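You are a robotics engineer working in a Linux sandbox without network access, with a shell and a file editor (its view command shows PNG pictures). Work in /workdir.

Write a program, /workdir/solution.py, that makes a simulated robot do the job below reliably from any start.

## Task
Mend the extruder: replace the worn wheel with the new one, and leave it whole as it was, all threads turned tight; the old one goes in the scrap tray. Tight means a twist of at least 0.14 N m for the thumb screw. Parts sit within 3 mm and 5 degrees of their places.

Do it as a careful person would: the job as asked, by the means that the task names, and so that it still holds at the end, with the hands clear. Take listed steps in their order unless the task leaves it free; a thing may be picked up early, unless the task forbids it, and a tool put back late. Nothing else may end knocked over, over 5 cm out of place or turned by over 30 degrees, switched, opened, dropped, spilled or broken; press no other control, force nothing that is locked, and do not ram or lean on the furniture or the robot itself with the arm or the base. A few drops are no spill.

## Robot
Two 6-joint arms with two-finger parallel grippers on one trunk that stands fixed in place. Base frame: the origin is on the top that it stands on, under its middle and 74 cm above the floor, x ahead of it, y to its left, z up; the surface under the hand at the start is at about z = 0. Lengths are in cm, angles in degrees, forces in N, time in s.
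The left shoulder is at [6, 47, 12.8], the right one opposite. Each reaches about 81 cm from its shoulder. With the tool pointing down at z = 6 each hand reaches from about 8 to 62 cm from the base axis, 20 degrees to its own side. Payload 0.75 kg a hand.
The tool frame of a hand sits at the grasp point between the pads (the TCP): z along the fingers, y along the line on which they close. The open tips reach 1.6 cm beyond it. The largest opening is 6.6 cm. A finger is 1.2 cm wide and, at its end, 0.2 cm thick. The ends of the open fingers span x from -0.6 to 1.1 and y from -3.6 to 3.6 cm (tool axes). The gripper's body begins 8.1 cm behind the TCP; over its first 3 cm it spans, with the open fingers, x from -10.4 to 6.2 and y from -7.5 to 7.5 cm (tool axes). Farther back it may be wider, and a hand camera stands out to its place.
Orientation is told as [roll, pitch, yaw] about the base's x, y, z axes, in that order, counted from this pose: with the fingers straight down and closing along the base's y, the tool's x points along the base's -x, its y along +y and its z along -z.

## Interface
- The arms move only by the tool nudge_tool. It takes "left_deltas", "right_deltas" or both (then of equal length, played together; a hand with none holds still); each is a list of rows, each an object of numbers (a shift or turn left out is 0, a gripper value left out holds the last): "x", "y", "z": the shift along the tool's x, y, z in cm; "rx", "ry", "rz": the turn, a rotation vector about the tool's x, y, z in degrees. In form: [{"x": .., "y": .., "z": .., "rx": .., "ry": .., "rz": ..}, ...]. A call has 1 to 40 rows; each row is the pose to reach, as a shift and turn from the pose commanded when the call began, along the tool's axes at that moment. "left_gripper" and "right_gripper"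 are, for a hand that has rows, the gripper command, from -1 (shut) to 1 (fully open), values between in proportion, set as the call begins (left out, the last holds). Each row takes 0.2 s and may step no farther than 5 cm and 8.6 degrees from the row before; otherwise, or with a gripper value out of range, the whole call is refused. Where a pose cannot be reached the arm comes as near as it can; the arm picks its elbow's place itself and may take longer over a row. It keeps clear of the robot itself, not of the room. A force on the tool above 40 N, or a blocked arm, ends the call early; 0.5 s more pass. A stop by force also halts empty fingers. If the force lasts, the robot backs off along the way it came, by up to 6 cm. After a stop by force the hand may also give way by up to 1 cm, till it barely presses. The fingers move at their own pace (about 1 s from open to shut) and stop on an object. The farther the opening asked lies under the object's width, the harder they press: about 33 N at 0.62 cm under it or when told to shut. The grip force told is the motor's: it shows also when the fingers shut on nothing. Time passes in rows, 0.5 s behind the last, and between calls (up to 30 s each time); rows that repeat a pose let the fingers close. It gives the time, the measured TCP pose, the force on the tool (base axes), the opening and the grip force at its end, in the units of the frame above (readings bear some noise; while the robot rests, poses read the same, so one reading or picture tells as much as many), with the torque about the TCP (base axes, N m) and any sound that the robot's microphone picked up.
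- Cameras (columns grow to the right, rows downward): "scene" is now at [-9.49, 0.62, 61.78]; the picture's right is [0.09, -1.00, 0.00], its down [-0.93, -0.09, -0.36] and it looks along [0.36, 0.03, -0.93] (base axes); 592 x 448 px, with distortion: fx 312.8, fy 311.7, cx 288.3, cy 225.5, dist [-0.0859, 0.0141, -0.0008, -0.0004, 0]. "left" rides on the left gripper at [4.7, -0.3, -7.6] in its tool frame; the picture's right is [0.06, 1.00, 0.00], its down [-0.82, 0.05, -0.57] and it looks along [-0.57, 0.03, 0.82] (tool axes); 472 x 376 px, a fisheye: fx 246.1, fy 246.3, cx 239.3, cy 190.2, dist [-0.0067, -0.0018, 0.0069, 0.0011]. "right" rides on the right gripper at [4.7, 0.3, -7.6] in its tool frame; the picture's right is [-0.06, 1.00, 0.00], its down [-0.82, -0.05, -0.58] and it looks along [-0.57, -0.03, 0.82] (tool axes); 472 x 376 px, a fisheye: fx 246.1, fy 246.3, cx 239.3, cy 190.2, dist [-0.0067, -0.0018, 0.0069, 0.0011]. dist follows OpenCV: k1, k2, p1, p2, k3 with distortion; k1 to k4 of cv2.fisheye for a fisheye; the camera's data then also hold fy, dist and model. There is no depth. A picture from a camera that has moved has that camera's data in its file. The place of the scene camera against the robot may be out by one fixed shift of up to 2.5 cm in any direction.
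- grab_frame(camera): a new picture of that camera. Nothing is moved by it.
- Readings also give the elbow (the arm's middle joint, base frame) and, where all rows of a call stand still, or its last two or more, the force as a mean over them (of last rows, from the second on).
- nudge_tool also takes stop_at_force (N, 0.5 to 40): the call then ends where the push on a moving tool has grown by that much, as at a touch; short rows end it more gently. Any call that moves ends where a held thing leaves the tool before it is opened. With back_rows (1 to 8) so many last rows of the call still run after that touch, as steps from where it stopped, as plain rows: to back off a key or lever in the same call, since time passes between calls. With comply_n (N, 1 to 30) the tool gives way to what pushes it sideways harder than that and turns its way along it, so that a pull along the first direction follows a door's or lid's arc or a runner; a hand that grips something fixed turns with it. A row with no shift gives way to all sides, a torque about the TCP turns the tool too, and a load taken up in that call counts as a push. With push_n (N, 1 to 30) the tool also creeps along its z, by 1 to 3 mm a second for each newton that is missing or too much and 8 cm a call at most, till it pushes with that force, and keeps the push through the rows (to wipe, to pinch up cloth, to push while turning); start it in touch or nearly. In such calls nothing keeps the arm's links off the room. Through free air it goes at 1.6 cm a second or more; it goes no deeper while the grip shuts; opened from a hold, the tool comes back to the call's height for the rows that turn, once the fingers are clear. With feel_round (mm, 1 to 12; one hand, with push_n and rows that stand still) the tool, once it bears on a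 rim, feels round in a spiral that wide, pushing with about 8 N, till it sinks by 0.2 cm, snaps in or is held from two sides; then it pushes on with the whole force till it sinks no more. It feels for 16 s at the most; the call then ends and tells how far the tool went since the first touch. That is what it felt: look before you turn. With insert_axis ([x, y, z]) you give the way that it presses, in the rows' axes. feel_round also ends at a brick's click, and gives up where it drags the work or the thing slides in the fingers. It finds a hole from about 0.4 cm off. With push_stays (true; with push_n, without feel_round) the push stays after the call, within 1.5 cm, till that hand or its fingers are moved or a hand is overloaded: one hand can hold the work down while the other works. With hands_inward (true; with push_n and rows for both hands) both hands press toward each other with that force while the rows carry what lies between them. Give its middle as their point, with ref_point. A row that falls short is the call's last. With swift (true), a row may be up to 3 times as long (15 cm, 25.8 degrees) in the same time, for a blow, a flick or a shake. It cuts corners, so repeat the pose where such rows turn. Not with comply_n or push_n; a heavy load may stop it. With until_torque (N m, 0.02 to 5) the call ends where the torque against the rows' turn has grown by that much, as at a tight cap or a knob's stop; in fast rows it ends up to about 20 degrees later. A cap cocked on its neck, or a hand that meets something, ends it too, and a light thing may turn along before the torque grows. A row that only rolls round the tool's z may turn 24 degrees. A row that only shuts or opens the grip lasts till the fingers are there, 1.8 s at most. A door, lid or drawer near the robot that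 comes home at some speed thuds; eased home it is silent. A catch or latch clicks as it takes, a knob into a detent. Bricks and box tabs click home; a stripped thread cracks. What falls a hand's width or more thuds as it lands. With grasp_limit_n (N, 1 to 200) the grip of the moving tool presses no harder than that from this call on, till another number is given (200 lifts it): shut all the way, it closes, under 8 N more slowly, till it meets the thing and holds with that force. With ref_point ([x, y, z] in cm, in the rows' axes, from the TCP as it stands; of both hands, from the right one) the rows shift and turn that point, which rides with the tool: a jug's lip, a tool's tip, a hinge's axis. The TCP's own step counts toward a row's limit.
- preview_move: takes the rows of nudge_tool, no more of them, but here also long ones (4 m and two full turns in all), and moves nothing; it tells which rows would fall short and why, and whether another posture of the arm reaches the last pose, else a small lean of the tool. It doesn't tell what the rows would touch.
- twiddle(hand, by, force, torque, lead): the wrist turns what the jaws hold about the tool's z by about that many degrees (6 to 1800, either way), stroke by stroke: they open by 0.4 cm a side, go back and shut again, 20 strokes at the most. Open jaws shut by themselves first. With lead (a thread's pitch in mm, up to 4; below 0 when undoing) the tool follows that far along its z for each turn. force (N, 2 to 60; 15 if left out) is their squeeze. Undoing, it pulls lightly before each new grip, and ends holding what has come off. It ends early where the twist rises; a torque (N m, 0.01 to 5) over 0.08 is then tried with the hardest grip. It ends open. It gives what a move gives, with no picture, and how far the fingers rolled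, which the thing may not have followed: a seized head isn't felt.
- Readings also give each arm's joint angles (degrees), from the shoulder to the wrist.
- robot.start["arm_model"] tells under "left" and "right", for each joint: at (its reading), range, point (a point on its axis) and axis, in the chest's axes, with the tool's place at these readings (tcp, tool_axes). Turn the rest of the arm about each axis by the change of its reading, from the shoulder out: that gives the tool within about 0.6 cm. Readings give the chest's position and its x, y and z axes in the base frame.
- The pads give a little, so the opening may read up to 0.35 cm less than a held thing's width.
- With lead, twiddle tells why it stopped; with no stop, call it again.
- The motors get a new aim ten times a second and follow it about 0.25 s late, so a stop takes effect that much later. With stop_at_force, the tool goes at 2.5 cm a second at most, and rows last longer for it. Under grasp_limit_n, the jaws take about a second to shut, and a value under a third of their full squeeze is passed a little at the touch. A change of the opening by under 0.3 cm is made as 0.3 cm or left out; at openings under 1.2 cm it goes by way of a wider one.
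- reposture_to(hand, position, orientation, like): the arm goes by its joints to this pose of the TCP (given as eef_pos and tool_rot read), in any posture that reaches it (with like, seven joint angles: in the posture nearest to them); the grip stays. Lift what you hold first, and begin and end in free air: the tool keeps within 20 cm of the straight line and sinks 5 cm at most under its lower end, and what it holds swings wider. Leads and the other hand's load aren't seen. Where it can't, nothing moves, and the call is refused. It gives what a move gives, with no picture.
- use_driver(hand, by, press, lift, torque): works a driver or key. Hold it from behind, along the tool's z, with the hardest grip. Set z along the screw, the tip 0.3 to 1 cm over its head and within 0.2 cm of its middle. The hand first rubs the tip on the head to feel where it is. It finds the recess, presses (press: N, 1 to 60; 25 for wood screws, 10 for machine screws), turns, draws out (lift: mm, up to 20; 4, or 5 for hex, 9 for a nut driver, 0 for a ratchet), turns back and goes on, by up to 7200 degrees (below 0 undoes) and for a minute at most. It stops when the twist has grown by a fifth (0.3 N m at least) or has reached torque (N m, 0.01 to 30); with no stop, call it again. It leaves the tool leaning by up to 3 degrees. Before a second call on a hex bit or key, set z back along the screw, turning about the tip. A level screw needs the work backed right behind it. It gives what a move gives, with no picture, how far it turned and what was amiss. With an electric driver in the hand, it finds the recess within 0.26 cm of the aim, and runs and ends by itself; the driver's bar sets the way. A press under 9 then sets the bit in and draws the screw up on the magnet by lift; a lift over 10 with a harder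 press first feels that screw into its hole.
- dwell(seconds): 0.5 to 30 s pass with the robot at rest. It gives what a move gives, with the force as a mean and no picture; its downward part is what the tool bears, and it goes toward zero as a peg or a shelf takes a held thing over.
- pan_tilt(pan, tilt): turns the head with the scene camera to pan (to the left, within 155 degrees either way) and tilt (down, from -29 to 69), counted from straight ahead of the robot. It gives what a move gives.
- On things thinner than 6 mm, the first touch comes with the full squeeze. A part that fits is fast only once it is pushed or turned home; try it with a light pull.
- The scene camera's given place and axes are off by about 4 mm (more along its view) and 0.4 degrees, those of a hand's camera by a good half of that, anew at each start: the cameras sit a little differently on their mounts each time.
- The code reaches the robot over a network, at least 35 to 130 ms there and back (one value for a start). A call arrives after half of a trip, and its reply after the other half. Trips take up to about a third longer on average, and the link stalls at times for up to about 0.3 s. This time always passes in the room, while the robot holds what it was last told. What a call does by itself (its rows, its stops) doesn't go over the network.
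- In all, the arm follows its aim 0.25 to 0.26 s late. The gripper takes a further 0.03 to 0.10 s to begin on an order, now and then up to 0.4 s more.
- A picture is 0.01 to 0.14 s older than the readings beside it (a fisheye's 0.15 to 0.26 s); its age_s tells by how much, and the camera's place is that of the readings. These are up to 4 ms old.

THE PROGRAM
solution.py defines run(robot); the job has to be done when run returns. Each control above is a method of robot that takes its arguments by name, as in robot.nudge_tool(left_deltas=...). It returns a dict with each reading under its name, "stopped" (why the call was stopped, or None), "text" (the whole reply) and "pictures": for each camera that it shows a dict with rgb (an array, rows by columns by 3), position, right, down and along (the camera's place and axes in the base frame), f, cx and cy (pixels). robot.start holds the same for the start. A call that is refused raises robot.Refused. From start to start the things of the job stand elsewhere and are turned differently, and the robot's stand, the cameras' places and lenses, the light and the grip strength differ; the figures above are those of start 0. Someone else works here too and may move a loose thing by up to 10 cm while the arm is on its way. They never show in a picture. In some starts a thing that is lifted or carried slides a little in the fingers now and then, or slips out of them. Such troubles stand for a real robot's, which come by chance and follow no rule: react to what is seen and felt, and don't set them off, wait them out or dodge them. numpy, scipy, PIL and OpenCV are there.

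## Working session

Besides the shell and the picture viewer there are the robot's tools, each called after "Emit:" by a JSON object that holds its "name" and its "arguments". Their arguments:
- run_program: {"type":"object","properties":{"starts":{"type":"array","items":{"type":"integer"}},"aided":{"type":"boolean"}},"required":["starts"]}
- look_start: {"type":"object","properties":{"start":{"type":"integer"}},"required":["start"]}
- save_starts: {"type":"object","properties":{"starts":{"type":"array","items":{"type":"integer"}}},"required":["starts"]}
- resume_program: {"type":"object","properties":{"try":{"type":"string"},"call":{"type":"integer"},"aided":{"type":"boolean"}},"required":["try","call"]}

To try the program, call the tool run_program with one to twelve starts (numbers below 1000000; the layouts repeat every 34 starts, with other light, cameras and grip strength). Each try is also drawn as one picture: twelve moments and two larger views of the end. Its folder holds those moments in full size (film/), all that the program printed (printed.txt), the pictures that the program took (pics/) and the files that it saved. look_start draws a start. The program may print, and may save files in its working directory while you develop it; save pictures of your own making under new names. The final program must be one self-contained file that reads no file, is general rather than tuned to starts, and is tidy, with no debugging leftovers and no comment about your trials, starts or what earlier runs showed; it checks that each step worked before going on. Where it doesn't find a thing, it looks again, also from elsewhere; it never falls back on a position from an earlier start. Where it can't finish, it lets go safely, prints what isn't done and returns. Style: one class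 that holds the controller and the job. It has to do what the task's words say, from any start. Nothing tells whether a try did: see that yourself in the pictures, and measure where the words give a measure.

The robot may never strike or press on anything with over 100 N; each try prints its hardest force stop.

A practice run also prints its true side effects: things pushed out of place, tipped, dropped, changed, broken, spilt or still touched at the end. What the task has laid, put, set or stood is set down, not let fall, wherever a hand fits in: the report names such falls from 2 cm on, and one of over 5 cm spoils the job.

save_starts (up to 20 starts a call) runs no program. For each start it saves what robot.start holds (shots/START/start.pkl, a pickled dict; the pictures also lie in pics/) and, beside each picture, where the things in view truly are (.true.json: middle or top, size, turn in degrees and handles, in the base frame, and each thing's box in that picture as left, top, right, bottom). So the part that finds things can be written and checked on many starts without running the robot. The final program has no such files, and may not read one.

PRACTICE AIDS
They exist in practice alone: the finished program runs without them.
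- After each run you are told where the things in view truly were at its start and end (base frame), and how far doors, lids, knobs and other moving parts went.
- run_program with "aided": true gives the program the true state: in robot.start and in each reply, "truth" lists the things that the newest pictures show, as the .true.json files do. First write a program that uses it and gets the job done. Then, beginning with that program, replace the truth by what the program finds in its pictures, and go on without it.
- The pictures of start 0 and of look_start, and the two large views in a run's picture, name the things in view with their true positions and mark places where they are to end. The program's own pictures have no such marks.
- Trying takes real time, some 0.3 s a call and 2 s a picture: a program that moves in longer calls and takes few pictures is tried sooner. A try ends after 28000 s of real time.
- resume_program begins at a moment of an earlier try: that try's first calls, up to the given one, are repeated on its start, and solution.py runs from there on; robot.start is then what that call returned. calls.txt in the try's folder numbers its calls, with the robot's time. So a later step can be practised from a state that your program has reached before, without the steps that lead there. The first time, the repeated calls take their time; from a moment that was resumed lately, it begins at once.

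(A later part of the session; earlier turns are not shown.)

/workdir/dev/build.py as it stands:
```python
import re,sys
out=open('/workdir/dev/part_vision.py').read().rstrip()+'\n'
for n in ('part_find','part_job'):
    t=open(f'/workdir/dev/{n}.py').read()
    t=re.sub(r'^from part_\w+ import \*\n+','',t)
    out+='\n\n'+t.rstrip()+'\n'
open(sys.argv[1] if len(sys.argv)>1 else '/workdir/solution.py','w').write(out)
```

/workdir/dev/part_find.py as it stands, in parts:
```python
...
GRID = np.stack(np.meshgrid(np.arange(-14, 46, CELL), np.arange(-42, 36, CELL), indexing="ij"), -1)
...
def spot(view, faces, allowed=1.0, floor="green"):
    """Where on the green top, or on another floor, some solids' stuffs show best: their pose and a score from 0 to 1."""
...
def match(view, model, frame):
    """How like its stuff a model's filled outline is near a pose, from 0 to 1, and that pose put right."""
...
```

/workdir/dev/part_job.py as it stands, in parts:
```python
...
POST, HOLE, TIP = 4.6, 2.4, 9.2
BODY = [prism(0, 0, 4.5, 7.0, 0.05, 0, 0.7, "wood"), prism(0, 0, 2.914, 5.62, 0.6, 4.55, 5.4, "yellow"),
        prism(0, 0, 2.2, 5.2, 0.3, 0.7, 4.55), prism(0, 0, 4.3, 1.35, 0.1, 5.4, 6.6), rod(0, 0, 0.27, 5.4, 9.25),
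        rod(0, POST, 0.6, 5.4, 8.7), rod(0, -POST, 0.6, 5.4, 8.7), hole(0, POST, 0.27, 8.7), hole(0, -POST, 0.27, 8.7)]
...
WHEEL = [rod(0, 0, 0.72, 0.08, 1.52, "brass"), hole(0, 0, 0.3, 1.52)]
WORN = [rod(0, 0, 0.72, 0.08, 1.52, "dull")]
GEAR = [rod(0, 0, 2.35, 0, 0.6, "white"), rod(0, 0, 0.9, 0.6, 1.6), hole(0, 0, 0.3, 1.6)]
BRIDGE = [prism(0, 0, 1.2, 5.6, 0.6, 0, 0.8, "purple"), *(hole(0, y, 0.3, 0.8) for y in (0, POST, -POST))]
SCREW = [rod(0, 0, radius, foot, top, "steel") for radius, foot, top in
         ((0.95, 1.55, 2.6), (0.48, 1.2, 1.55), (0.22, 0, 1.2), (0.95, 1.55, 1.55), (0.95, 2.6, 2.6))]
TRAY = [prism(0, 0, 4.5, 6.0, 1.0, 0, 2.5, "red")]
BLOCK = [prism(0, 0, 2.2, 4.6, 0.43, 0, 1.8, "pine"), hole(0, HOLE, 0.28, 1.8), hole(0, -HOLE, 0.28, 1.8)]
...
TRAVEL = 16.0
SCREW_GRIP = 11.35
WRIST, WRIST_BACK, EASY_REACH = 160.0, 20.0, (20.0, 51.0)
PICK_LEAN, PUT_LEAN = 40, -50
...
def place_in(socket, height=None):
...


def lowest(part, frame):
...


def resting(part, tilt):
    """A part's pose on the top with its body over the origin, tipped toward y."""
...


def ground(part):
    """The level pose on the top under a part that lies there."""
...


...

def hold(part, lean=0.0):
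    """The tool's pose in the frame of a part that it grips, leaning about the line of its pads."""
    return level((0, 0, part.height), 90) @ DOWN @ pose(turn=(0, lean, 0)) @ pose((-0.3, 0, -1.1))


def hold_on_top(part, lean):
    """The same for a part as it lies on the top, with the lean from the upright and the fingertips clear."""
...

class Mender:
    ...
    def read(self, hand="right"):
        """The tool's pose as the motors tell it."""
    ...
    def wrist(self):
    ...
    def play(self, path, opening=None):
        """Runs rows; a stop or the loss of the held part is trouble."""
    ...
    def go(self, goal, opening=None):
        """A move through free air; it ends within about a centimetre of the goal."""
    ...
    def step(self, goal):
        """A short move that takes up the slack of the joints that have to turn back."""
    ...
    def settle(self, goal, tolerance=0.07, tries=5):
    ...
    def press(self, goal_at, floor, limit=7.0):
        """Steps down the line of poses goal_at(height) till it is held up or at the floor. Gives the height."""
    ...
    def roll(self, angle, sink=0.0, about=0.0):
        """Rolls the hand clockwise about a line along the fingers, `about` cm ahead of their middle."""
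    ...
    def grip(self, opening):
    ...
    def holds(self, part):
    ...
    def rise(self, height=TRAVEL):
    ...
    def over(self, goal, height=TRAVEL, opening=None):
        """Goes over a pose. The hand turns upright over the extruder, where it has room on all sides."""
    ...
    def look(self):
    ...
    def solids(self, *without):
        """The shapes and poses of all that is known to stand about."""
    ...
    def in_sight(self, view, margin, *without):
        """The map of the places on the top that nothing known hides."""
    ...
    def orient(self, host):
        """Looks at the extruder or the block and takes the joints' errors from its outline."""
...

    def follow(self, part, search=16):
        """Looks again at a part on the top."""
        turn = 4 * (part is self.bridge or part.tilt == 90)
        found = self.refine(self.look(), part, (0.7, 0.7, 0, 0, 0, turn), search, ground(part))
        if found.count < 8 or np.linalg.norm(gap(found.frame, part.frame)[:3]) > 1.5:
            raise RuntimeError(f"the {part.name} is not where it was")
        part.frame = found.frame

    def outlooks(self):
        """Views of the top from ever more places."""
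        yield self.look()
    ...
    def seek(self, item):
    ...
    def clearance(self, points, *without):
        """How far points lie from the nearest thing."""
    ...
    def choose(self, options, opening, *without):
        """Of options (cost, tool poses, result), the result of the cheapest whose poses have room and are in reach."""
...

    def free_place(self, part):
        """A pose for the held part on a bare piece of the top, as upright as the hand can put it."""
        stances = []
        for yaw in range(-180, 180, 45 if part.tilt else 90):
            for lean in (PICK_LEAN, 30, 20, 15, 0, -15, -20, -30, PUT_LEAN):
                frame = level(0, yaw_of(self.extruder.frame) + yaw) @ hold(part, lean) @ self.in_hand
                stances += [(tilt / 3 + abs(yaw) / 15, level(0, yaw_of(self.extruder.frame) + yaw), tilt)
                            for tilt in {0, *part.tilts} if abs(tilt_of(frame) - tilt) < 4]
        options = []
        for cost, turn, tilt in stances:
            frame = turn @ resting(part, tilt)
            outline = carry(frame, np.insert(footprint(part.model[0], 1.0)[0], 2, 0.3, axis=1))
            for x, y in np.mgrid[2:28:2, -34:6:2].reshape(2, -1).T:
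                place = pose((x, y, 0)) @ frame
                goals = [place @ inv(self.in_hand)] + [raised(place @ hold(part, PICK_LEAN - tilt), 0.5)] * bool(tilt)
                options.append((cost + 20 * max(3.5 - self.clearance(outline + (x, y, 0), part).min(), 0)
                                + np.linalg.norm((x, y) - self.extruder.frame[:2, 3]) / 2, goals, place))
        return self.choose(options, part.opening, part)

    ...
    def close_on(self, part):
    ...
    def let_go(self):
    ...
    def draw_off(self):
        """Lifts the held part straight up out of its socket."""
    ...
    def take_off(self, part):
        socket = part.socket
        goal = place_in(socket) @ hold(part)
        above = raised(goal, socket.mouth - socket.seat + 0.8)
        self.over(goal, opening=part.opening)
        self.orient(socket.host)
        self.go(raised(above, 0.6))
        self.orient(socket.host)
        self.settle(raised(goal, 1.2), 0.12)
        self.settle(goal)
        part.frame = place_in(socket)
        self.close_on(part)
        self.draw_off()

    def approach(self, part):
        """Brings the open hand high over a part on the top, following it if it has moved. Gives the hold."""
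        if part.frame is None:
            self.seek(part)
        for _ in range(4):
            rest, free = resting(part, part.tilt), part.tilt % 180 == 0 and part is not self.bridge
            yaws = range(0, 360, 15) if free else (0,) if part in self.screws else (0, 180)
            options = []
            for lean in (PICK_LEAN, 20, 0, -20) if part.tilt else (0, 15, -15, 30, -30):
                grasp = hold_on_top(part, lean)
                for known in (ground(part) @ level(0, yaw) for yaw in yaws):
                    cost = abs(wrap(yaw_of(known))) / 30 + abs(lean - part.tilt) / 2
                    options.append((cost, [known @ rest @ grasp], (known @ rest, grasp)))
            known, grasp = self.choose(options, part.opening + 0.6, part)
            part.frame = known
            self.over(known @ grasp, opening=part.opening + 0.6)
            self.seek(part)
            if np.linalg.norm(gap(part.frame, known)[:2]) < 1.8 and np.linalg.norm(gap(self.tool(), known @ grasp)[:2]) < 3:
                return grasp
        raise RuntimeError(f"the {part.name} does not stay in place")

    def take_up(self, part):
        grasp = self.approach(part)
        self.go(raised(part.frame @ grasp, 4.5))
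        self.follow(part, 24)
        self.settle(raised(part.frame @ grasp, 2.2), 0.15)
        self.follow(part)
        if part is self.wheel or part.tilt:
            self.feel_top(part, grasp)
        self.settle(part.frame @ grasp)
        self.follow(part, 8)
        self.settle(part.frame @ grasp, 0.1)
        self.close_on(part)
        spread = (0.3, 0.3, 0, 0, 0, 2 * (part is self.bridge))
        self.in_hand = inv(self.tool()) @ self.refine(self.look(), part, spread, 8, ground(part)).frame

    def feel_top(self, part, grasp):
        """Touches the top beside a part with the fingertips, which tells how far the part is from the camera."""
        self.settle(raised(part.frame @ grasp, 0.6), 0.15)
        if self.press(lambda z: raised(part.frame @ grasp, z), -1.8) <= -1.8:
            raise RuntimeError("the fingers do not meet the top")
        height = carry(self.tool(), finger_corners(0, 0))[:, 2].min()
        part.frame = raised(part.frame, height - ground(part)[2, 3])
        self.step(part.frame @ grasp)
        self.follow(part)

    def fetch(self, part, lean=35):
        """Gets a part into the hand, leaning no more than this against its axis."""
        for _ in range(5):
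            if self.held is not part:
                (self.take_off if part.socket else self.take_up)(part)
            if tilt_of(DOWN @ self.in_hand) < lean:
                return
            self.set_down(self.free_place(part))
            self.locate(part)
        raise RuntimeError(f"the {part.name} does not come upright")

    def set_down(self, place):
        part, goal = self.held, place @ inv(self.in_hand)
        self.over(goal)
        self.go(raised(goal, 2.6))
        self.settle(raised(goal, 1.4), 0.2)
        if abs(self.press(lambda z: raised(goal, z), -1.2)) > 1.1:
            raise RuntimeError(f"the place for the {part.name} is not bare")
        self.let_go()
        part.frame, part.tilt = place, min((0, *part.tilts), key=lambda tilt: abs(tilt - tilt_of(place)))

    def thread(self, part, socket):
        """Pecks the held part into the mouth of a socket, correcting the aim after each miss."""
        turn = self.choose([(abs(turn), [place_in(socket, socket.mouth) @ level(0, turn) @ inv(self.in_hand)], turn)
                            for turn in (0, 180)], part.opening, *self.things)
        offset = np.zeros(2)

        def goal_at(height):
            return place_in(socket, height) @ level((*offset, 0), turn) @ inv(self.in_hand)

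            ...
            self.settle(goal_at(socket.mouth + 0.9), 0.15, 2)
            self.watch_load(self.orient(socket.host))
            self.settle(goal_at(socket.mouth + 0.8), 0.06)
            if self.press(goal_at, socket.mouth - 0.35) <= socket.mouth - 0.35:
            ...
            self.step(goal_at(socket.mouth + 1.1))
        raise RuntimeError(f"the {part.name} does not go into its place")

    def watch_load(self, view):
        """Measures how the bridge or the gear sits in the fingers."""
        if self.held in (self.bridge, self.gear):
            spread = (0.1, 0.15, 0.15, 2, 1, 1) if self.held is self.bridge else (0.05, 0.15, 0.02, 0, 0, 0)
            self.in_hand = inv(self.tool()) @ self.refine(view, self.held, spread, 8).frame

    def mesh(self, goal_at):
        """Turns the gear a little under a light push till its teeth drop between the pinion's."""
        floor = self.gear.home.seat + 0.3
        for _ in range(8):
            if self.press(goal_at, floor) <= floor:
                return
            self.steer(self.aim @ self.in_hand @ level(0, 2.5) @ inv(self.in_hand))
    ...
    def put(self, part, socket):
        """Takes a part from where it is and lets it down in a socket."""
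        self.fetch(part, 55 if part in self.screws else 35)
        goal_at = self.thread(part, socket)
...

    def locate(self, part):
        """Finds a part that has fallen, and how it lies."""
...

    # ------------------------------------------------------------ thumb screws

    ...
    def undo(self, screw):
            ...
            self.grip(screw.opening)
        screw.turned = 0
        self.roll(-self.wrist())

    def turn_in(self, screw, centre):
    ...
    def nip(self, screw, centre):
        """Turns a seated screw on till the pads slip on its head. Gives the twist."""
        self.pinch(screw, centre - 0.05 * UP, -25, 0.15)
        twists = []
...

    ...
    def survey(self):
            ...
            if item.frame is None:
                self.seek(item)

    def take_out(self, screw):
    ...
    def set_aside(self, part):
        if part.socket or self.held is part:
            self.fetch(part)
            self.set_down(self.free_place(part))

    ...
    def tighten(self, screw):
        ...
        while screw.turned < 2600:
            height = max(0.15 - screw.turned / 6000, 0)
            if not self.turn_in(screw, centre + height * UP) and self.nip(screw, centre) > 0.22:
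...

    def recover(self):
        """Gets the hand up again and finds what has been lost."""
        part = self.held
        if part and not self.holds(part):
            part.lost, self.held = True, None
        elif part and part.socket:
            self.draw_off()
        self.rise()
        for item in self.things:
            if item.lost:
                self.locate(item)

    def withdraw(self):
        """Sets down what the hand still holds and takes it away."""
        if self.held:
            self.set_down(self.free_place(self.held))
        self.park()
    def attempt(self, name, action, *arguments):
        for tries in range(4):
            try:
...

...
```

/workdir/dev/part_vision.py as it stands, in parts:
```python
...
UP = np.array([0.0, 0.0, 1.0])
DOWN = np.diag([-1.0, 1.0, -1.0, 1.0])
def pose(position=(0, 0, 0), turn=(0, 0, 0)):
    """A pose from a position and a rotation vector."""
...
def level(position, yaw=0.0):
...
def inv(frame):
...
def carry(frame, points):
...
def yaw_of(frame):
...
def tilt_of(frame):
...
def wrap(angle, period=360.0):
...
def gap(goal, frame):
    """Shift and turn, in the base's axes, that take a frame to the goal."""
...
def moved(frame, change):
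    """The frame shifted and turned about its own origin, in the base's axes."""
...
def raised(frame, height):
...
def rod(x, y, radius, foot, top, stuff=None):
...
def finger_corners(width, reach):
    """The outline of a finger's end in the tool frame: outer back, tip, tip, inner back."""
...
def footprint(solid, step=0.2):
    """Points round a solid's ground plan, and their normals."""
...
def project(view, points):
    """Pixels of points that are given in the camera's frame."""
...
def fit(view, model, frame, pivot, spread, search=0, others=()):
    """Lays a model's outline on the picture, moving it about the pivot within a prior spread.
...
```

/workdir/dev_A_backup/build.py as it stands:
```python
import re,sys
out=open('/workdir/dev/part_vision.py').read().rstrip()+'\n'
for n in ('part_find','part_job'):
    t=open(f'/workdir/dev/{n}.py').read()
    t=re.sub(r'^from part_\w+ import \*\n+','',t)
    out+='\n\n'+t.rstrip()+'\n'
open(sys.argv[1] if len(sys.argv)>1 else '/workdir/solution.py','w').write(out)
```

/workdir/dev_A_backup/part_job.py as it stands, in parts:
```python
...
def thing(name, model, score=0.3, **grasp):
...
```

```bash
cd /workdir; cp -r dev/part_job.py /tmp/part_job_034.py; python3 - <<'E'
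import re
p='dev/part_job.py'; t=open(p).read()
def rep(a,b,n=1):
    global t
    assert t.count(a)>=1,a
    t=t.replace(a,b)
def method(name,new):
    """replace a whole method"""
    global t
    m=re.search(r'    def %s\(self.*?(?=\n    def |\n    # -----|\n    @static|\n\n\ndef )'%name,t,re.S); assert m,name
    t=t[:m.start()]+new.strip('\n')+('\n' if new.strip() and t[m.end()+1]!='\n' else '')+t[m.end()+(0 if new.strip() else 1):]
rep('SCREW_GRIP = 11.35','SCREW_GRIP = 11.6')
rep('WORN = [rod(0, 0, 0.72, 0.08, 1.52, "dull")]','WORN = [rod(0, 0, 0.72, 0.08, 1.52, "dull")]\nWHEEL_IN_HAND = [rod(0, 0, 0.72, 0.08, 1.52, "dark")]')
t=re.sub(r'class Thing:.*?self.__dict__.update\(grasp\)\n','''def thing(name, model, score=0.3, tilts=(0,), **grasp):
    """Something of the job: its frame is its pose, or None if unknown; tilts are the ways it can rest."""
    return SimpleNamespace(name=name, model=model, score=score, tilts=tilts, frame=None, tilt=0,
                           socket=None, last_socket=None, lost=False, **grasp)
''',t,flags=re.S)
t=re.sub(r'def hold_on_top.*?\n\n\n','''def hold_on_top(part, tilt, lean):
    """The same for a part that rests on the top, with the lean from the upright and the fingertips clear."""
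    rest = resting(part, tilt)
    tool = rest @ hold(part, lean - tilt)
    return inv(rest) @ raised(tool, max(0.2 - tip_height(tool), 0) * bool(tilt))


''',t,flags=re.S)
rep('def hold(part, lean=0.0):','''def tip_height(tool):
    return carry(tool, finger_corners(0, 0))[:, 2].min()


def hold(part, lean=0.0):''')
t=re.sub(r'        self.extruder = Thing\(.*?(?=        self.things =)','''        self.scrapped = False
        self.extruder = thing("extruder", BODY)
        self.tray, self.block = thing("tray", TRAY, 0.5), thing("screw block", BLOCK, 0.5)
        self.bridge = thing("bridge", BRIDGE, home=socket(self.extruder, 0, 8.7, TIP), width=2.27, opening=3.8, height=0.65)
        self.gear = thing("gear", GEAR, home=socket(self.extruder, 0, 7.0, TIP), width=1.67, opening=3.2, height=1.3)
        self.worn, self.wheel = (thing(name, model, score, (0, 90), home=socket(self.extruder, 0, 5.4, TIP),
                                       width=1.33, opening=2.4, height=1.1)
                                 for name, model, score in (("worn wheel", WORN, 0.45), ("new wheel", WHEEL, 0.3)))
        self.screws = [thing(name, SCREW, 0.4, (0, 63, 90, 180), home=socket(self.extruder, side * POST, 8.6, 9.5),
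                             stand=socket(self.block, -side * HOLE, 0.6, 1.8),
                             width=1.85, opening=3.2, height=2.0, turned=1500)
                       for name, side in (("right screw", -1), ("left screw", 1))]
''',t,flags=re.S)
method('refine','''
    def refine(self, view, item, spread, search, pivot=None, model=None):
        """Fits a thing's outline near its known pose; the spread is along and about the pivot's axes."""
        local = inv(view.camera)
        found = fit(view, model or item.model, local @ item.frame, local @ (item.frame if pivot is None else pivot),
                    spread, search, [(other, local @ frame) for other, frame in self.solids(item)[:-1]])
        found.frame = view.camera @ found.frame
        return found
''')
method('follow','''
    def follow(self, part, search=16):
        """Looks again at a part on the top."""
        turn = 4 * (part is self.bridge or part.tilt % 180 != 0)
        found = self.refine(self.look(), part, (0.7, 0.7, 0, 0, 0, turn), search, ground(part))
        if found.count < 8 or np.linalg.norm(gap(found.frame, part.frame)[:3]) > 1.5:
            part.lost = True
            raise RuntimeError(f"the {part.name} is not where it was")
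        part.frame = found.frame
''')
method('sight','''
    def sight(self, view, item, within=np.inf):
        """Looks for a thing on the top in one view; it keeps the turn that is nearest to the last."""
        known = self.extruder.frame if item.frame is None else ground(item)
        near = np.linalg.norm(GRID - known[:2, 3], axis=2) < within
        found = spot(view, item.model[:1], self.in_sight(view, 0.2, item) * (self.room > 1) * near)
        if found.score > item.score:
            yaw = yaw_of(known)
            if item.model[0].radius < item.model[0].half_y:
                yaw += wrap(yaw_of(found.frame) - yaw, 180)
            item.frame = level(found.frame[:3, 3], yaw) @ resting(item, item.tilt)
        return found.score > item.score
''')
method('seek','''
    def study(self, part):
        """Looks straight down on a small part to tell how it lies. Gives False if it is not there."""
        poses = [(height + abs(yaw - 90) / 30, level((*part.frame[:2, 3], height), yaw) @ DOWN @ pose((-4, 0, 0)))
                 for yaw in range(-90, 270, 30) for height in (7, 10, 13)]
        goal = self.choose([(cost, [goal], goal) for cost, goal in poses], part.opening, part)
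        self.over(goal, opening=part.opening)
        self.go(goal)
        view, part.tilt = self.look(), 0
        if not self.sight(view, part, 3):
            return False
        score, part.frame, part.tilt = max(((*match(view, part.model, level((*part.frame[:2, 3], 0), yaw) @ resting(part, tilt)), tilt)
                                            for tilt in part.tilts for yaw in range(0, 360, 10 if tilt % 180 else 360)),
                                           key=lambda found: found[0])
        if part in self.screws and part.tilt % 180 == 0:
            middle = project(view, carry(inv(view.camera), (*part.frame[:2, 3], 2)))[0]
            part.tilt = 180 * int(cv2.getRectSubPix(view.maps["dark"], (17, 17), middle).std() > 0.11)
            part.frame = level((*part.frame[:2, 3], 0)) @ resting(part, part.tilt)
        return score > 0.65

    def in_tray(self):
        """Looks whether the worn wheel lies in the tray."""
        x, y = np.abs(carry(inv(self.tray.frame), np.insert(GRID, 2, 0, axis=2)).T[:2].transpose(0, 2, 1))
        self.scrapped = spot(self.look(), WORN, (x < 4) & (y < 5.5), "red").score > 0.4
        return self.scrapped

    def locate(self, item):
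        """Finds a thing that has fallen or been moved. One that is nowhere on the top may be in its socket."""
        item.last_socket, item.socket = item.socket or item.last_socket, None
        item.frame, item.tilt, item.lost = item.frame if item is self.block else None, 0, False
        self.rise()
        for view in self.outlooks():
            if item is self.worn and self.in_tray():
                return
            if self.sight(view, item) and (len(item.tilts) == 1 or self.study(item)):
                return
            item.tilt = 0
        if item.last_socket is None:
            item.lost = True
            raise RuntimeError(f"the {item.name} is not to be seen")
        item.socket, item.frame = item.last_socket, place_in(item.last_socket)
''')
# old stub
i=t.rindex('    def locate(self, part):'); j=t.index('    # ------------------------------------------------------------ thumb screws')
t=t[:i]+t[j:]
method('free_place','''
    def free_place(self, part):
        """A pose for the held part on a bare piece of the top, as upright as the hand can put it."""
        options = []
        for tilt in {*part.tilts, *np.negative(part.tilts)}:
            if tilt_of(resting(part, tilt) @ inv(self.in_hand) @ DOWN) > 55:
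                continue
            again = level(0, 180 * (tilt < 0)) @ hold_on_top(part, abs(tilt), PICK_LEAN)
            for yaw in range(-180, 180, 45 if part.tilt else 90):
                frame = level(0, yaw_of(self.extruder.frame) + yaw) @ resting(part, tilt)
                outline = carry(frame, np.insert(footprint(part.model[0], 1.0)[0], 2, 0.3, axis=1))
                for x, y in np.mgrid[2:28:2, -34:6:2].reshape(2, -1).T:
                    place = pose((x, y, 0)) @ frame
                    crowding = max(3.5 - self.clearance(outline + (x, y, 0), part).min(), 0)
                    cost = abs(tilt) / 2 + abs(yaw) / 15 + np.linalg.norm((x, y) - self.extruder.frame[:2, 3]) / 2
                    options.append((cost + 20 * crowding, [place @ inv(self.in_hand)] + [place @ again] * bool(tilt), place))
        return self.choose(options, part.opening, part)
''')
method('approach','''
    def approach(self, part):
        """Brings the open hand high over a part on the top. Gives the hold that it is to take."""
        if part.tilt % 180 == 0 and part is not self.bridge:
            stances = [(part.tilt, yaw) for yaw in range(0, 360, 15)]
        else:
            stances = [(part.tilt, 0), (-part.tilt if part in self.screws else part.tilt, 180)]
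        options = []
        for tilt, yaw in stances:
            under = ground(part) @ level(0, yaw)
            for lean in (PICK_LEAN, 20, 0, -20) if tilt else (0, 15, -15, 30, -30):
                frame, grasp = under @ resting(part, tilt), hold_on_top(part, tilt, lean)
                options.append((abs(wrap(yaw_of(under))) / 30 + abs(lean - tilt) / 2, [frame @ grasp], (frame, tilt, grasp)))
        part.frame, part.tilt, grasp = self.choose(options, part.opening + 0.6, part)
        self.over(part.frame @ grasp, opening=part.opening + 0.6)
        if not self.sight(self.look(), part, 3):
            part.lost = True
            raise RuntimeError(f"the {part.name} is not where it was")
        return grasp
''')
method('take_up','''
    def take_up(self, part):
        grasp = self.approach(part)
        self.go(raised(part.frame @ grasp, 4.5))
        self.follow(part, 24)
        self.settle(raised(part.frame @ grasp, 2.2), 0.15)
        self.follow(part)
        self.feel_top(part, grasp)
        self.settle(part.frame @ grasp)
        self.follow(part, 8)
        self.settle(part.frame @ grasp, 0.1)
        self.close_on(part)
        spread = (0.3, 0.3, 0, 0, 0, 2 * (part is self.bridge))
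        self.in_hand = inv(self.tool()) @ self.refine(self.look(), part, spread, 8, ground(part)).frame
''')
method('feel_top','''
    def feel_top(self, part, grasp):
        """Touches the top beside a part, or the gear's disc, which tells how far the part is from the camera."""
        self.settle(raised(part.frame @ grasp, 1.3), 0.15)
        if self.press(lambda z: raised(part.frame @ grasp, z), -2.0 - part.height) <= -2.0 - part.height:
            raise RuntimeError("the fingers do not meet the top")
        disc = GEAR[0].top * (part is self.gear)
        part.frame = raised(part.frame, tip_height(self.tool()) - disc - ground(part)[2, 3])
        self.step(part.frame @ grasp)
        self.follow(part)
''')
rep('''            self.set_down(self.free_place(part))
            self.locate(part)
''','''            self.set_down(self.free_place(part))
            if not self.study(part):
                self.locate(part)
''')
method('set_down','''
    def set_down(self, place):
        part, goal = self.held, place @ inv(self.in_hand)
        self.over(goal)
        self.go(raised(goal, 2.6))
        self.settle(raised(goal, 1.4), 0.2)
        if abs(self.press(lambda z: raised(goal, z), -1.3)) > 1.25:
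            for item in self.things[1:]:
                item.lost = item is not part and item.socket is None and item.frame is not None
            raise RuntimeError(f"the place for the {part.name} is not bare")
        self.let_go()
        part.frame, part.tilt = place, 0
''')
rep('''        self.orient(socket.host)
        self.go(goal_at(socket.mouth + 1.6))''','''        self.watch_load(self.orient(socket.host))
        self.go(goal_at(socket.mouth + 1.6))''')
rep('''        raise RuntimeError(f"the {part.name} does not go into its place")''','''        self.set_down(self.free_place(part))
        part.lost = True
        raise RuntimeError(f"the {part.name} does not go into its place")''')
method('watch_load','''
    def watch_load(self, view):
        """Measures how the held part sits in the fingers; it may have slid down in them."""
        part = self.held
        slid = self.refine(view, part, (0.1, 0, 0.6, 0, 0, 0), 20, model=WHEEL_IN_HAND if part is self.wheel else None)
        if 0.32 < part.frame[2, 3] - slid.frame[2, 3] < 1.3 and slid.share > 0.35:
            part.frame = slid.frame
        if part in (self.bridge, self.gear):
            spread = (0.1, 0.15, 0.15, 2, 1, 1) if part is self.bridge else (0.05, 0.15, 0.02, 0, 0, 0)
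            part.frame = self.refine(view, part, spread, 8).frame
        self.in_hand = inv(self.tool()) @ part.frame
''')
rep('self.fetch(part, 55 if part in self.screws else 35)','self.fetch(part)')
method('pinch','''
    def stay_above(self, height):
        """Lifts the hand if it has sunk so far that its fingertips could catch on the bridge."""
        for _ in range(3):
            if self.tool()[2, 3] < height - 0.2:
                self.step(raised(self.tool(), height - self.tool()[2, 3]))

    def pinch(self, screw, centre, wrist, about=0.0):
        """Rolls the open hand to a wrist angle and shuts it on the screw's head."""
        self.stay_above(centre[2])
        self.roll(wrist - self.wrist())
        self.settle(level(centre, yaw_of(self.tool())) @ DOWN @ pose((-about, 0, 0)), 0.08, 4)
        self.stay_above(centre[2])
        self.play([np.eye(4)] * 2, 0)
        if not self.holds(screw):
            screw.lost = self.width() < screw.width and not screw.turned
            self.grip(screw.opening)
            raise RuntimeError(f"the fingers missed the head of the {screw.name}")
''')
rep('''        screw.turned = 0
        self.roll(-self.wrist())''','''        screw.turned = 0
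        self.stay_above(centre[2] + 0.2)
        self.roll(-self.wrist())''')
rep('self.pinch(screw, centre - 0.05 * UP, -25, 0.15)','self.pinch(screw, centre, -25, 0.15)')
rep('height = max(0.15 - screw.turned / 6000, 0)','height = max(0.25 - screw.turned / 6000, 0)')
rep('''                self.seek(item)
''','''                self.locate(item)
''')
method('scrap','''
    def tray_place(self):
        """A pose for the held worn wheel on the tray's floor; the hand goes over it to see that the tray is there."""
        options = []
        for x, y in np.mgrid[-1:2, -1:2].reshape(2, -1).T * (1.2, 2.2):
            for yaw, lean in np.mgrid[-45:46:45, 0:46:15].reshape(2, -1).T:
                turned = level(carry(self.tray.frame, (x, y, 0)), yaw) @ hold(self.worn, -lean) @ self.in_hand
                place = raised(turned, 0.4 - lowest(self.worn, turned))
                options.append((np.hypot(x, y) / 2 + abs(yaw) / 20 + lean / 4, [place @ inv(self.in_hand)], place))
        place = self.choose(options, self.worn.opening, self.tray, self.worn)
        self.over(place @ inv(self.in_hand))
        found = self.refine(self.look(), self.tray, (1, 1, 0, 0, 0, 4), 24)
        if found.share < 0.4 or found.count < 40:
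            self.tray.lost = True
            raise RuntimeError("the tray is not where it was")
        place, self.tray.frame = found.frame @ inv(self.tray.frame) @ place, found.frame
        return place

    def scrap(self):
        if not self.scrapped:
            self.fetch(self.worn, 181)
            self.rise()
            self.set_down(self.tray_place())
            self.rise(9)
            if not self.in_tray():
                self.worn.lost = True
                raise RuntimeError("the worn wheel is not seen in the tray")
''')
method('recover','''
    def recover(self):
        """Gets the hand up and its bearings back, and finds what has been lost."""
        part = self.held
        if part and not self.holds(part):
            part.frame, part.lost, self.held = None, True, None
        elif part and part.socket:
            self.draw_off()
        self.rise()
        if self.room is not None:
            self.over(self.extruder.frame @ hold(self.bridge))
            self.orient(self.extruder)
        for item in self.things:
            if item.lost:
                self.locate(item)
''')
rep('for tries in range(4):','for tries in range(5):')
open(p,'w').write(t)
E
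python3 dev/build.py /tmp/s.py && python3 -c "
import ast;ast.parse(open('/tmp/s.py').read())"; diff <(grep -c "def " /tmp/part_job_034.py) <(grep -c "def " dev/part_job.py); grep -n "seek\|Thing\|PUT_LEAN" dev/part_job.py; grep -n -B2 "    def \|    # ---" dev/part_job.py | grep -B1 -A1 -v "^[0-9]*-$" | grep -n "xxxx"; awk 'prev!="" && /^    def / && prev !~ /@static/ {print NR": "$0} {prev=$0}' dev/part_job.py
```

```text
1c1
< 86
---
> 90
25:PICK_LEAN, PUT_LEAN = 40, -50
```

```bash
cd /workdir && ls dev && wc -l dev/part_*.py && cat dev/wrap.py && cat dev/build.py && cat dev/usewrap.sh
```

```text
__pycache__
ba.py
base.py
build.py
ctl.py
dbg.py
devkit.py
draw.py
io_.py
kin.py
mont.py
part_arm.py
part_find.py
part_job.py
part_vision.py
plot.py
safe_029.py
showlog.py
snap
t1.py
t10.py
t11.py
t12.py
t13.py
t2.py
t3.py
t4.py
t5.py
t6.py
t7.py
t8.py
t9.py
usewrap.sh
vis.py
wrap.py
  134 dev/part_arm.py
   56 dev/part_find.py
  855 dev/part_job.py
  328 dev/part_vision.py
 1373 total
"""dev wrapper: logs everything"""
import sys,time,pickle,functools,traceback,warnings,json
import numpy as np
np.set_printoptions(precision=2,suppress=True,linewidth=200)
def instrument(M):
    class Dev(M.Mender):
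        def call(s,name,**k):
            o=super().call(name,**k)
            s.log.append(dict(name=name,args=k,cmd=s.aim.copy(),error=s.error.copy(),mount=s.mount,extruder=s.extruder.frame,in_hand=s.in_hand,held=s.held and s.held.name,out={a:b for a,b in o.items() if a!='pictures'}))
            if name=='grab_frame':
                s.log[-1].update(pic=dict(o['pictures'][k['camera']]),tool=s.tool(),room=s.room if k['camera']=='scene' else None,head_shift=s.head_shift,frames={t.name:(t.frame,t.tilt) for t in s.things})
            if 'truth' in o and name=='grab_frame': s.tr=o['truth']
            ex=[t for t in o['text'].split('\n') if t and not t.startswith(('left_','left joints','chest','head','right_','t:','stops so far','right joints','taken'))]
            if ex and name!='grab_frame': s.p('TEXT',ex)
            return o
        def p(s,*a):
            with open('detail.txt','a') as f: print('%4d %5.0f'%(len(s.log),s.now['t']),*a,file=f)
        def local(s,T): return np.r_[(M.inv(s.extruder.frame)@T)[:3,3]] if s.extruder.frame is not None else T[:3,3]
        def truth(s,item):
            name={'gear':'reduction gear','bridge':'extruder bridge','tray':'scrap tray','left screw':'thumb screw','right screw':'thumb screw'}.get(item.name,item.name)
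            c=[t for t in getattr(s,'tr',[]) if t['name']==name and 'centre' in t]
            if not c: return ()
            if len(c)>1 and item.frame is None: return ('TRUE',*[(np.array(t['centre'])-(12,-6,0),t['yaw'],t['tilt']) for t in c])
            t=min(c,key=lambda t:np.linalg.norm(np.array(t['centre'])-(12,-6,0)-s.local(item.frame))) if len(c)>1 else c[0]
            return 'TRUE',np.array(t['centre'])-(12,-6,t['size'][2]/2*(t['tilt']<10)),t['yaw'],t['tilt']
        def step(s,goal):
            super().step(goal)
            if s.verbose: s.p('  step',s.local(s.load() if s.held else s.tool()),'miss',M.gap(goal,s.tool())[:3],'F',s.force())
        def press(s,*a,**k):
            s.verbose=True
            try: r=super().press(*a,**k); s.p('press -> %.2f'%r,'floor %.2f'%a[1]); return r
            finally: s.verbose=False
        def draw_off(s):
            s.verbose=True
            try: return super().draw_off()
            finally: s.verbose=False
        def orient(s,host):
            s.quiet=True
            try: v=super().orient(host)
            except RuntimeError: s.p('orient failed %.2f %d'%(M.last.share,M.last.count)); raise
            finally: s.quiet=False
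            loc=lambda T:(M.inv(host.frame)@T)[:3,3]
            s.p('orient',host.name,loc(s.tool()),'err',s.error,'fit %.2f %d'%(M.last.share,M.last.count),*( ('load',loc(s.load()))+s.truth(s.held) if s.held else ()),*(('bridge',)+s.truth(s.bridge) if s.held in s.screws and host is s.extruder else ())); return v
        def refine(s,view,part,*a):
            r=super().refine(view,part,*a); h=M.inv(s.tool())@r.frame
            if not s.quiet: s.p('refine',part.name,s.local(r.frame),'%.1f'%M.yaw_of(M.inv(s.extruder.frame)@r.frame@M.inv(M.resting(part,part.tilt))),'%.2f %d'%(r.share,r.count),'in hand',h[:3,3],'was',(M.inv(s.tool())@part.frame)[:3,3],*s.truth(part))
            return r
        def sight(s,view,item):
            r=super().sight(view,item); s.p('sight',item.name,'%.2f'%M.lastspot.score,s.local(M.lastspot.frame) if M.lastspot.frame is not None else None,*s.truth(item)); return r
        def choose(s,options,opening,*w):
            t=time.process_time(); r=super().choose(options,opening,*w); o=[o for o in options if o[2] is r][0]; g=o[1][0]
            s.p('choose',g[:3,3],'yaw %.0f'%M.yaw_of(g),'axis',g[:3,2],'cost %.1f'%o[0],'crowd %.1f'%s.crowding(g,M.hand_points(opening),*w),'strain %.1f'%s.strain(g),'%d options %.1f s'%(len(options),time.process_time()-t)); return r
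        def in_reach(s,g):
            r=super().in_reach(g); s.log.append(dict(name='preview',out={})); return r
        def turn_in(s,*a,**k):
            n=len(s.log); r=super().turn_in(*a,**k); L=[l['out'] for l in s.log[n:] if l['out']['right_grasp_force']>5]
            s.p('stroke',r,a[0].turned,s.local(s.tool()),'T',[o['right_torque'][2] for o in L],'F',[int(np.hypot(*o['right_contact_force'][:2])) for o in L],'w',L[-1]['right_gripper_width']); return r
        def nip(s,*a):
            n=len(s.log); r=super().nip(*a); L=[l['out'] for l in s.log[n:] if l['out']['right_grasp_force']>5]
            s.p('nip %.2f'%r,[o['right_torque'][2] for o in L],'F',[int(np.hypot(*o['right_contact_force'][:2])) for o in L],s.local(s.tool())); return r
        def close_on(s,part):
            a=s.tool()[:3,3]
            try: super().close_on(part)
            finally: s.p('close',part.name,s.width(),s.now['right_grasp_force'],'moved',s.tool()[:3,3]-a,'F',s.force())
        def let_go(s):
            n=s.held; super().let_go(); s.p('let go',n.name,s.local(n.frame))
        def find_extruder(s):
            super().find_extruder(); s.p('extruder',s.extruder.frame[:3,3],M.yaw_of(s.extruder.frame),'err',s.error,'shift',s.head_shift,'spot %.2f fit %.2f %d'%(M.lastspot.score,M.last.share,M.last.count),'left',s.now['left_eef_pos'])
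        def attempt(s,name,action,*a):
            s.p('=====',name); s.stage=name
            pickle.dump({k:v for k,v in s.__dict__.items() if k not in('robot','log','attempt')}|{'now':{k:v for k,v in s.now.items() if k!='pictures'}},open('state_%s.pkl'%name.replace(' ','_'),'wb'))
            def guarded(*a):
                try: action(*a)
                except (RuntimeError,s.robot.Refused) as e: s.p('TROUBLE',e); raise
            return super().attempt(name,guarded,*a)
    fit,spot=M.fit,M.spot
    def f(*a,**k): M.last=fit(*a,**k); return M.last
    def g(*a,**k): M.lastspot=spot(*a,**k); return M.lastspot
    M.fit,M.spot=f,g
    Dev.verbose=False; Dev.quiet=False
    return Dev
def play(M,robot,state=None,extra=None):
    Dev=instrument(M)
    if extra: Dev=extra(M,Dev)
    if state:
        d=Dev.__new__(Dev); d.__dict__.update(pickle.load(open(state,'rb'))); d.robot=robot
        first=state.split('state_')[-1][:-4].replace('_',' '); old=d.attempt; go=[False]
        def attempt(name,*a):
            go[0]|=name==first
            return old(name,*a) if go[0] else True
        d.attempt=attempt
    else: d=Dev(robot)
    d.log=[]
    try: d.mend()
    finally: pickle.dump(d.log,open('log.pkl','wb'))
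import re,sys
out=open('/workdir/dev/part_vision.py').read().rstrip()+'\n'
for n in ('part_find','part_job'):
    t=open(f'/workdir/dev/{n}.py').read()
    t=re.sub(r'^from part_\w+ import \*\n+','',t)
    out+='\n\n'+t.rstrip()+'\n'
open(sys.argv[1] if len(sys.argv)>1 else '/workdir/solution.py','w').write(out)
#!/bin/bash
# snapshot the parts so that edits during a run do not matter
d=/workdir/dev/snap/$(date +%H%M%S); mkdir -p $d; python3 /workdir/dev/build.py $d/job.py; cp /workdir/dev/wrap.py $d/
cat > /workdir/solution.py <<F
import sys; sys.path.insert(0,'$d')
import job, wrap
def run(robot): wrap.play(job,robot$1)
F
cat /workdir/solution.py
```

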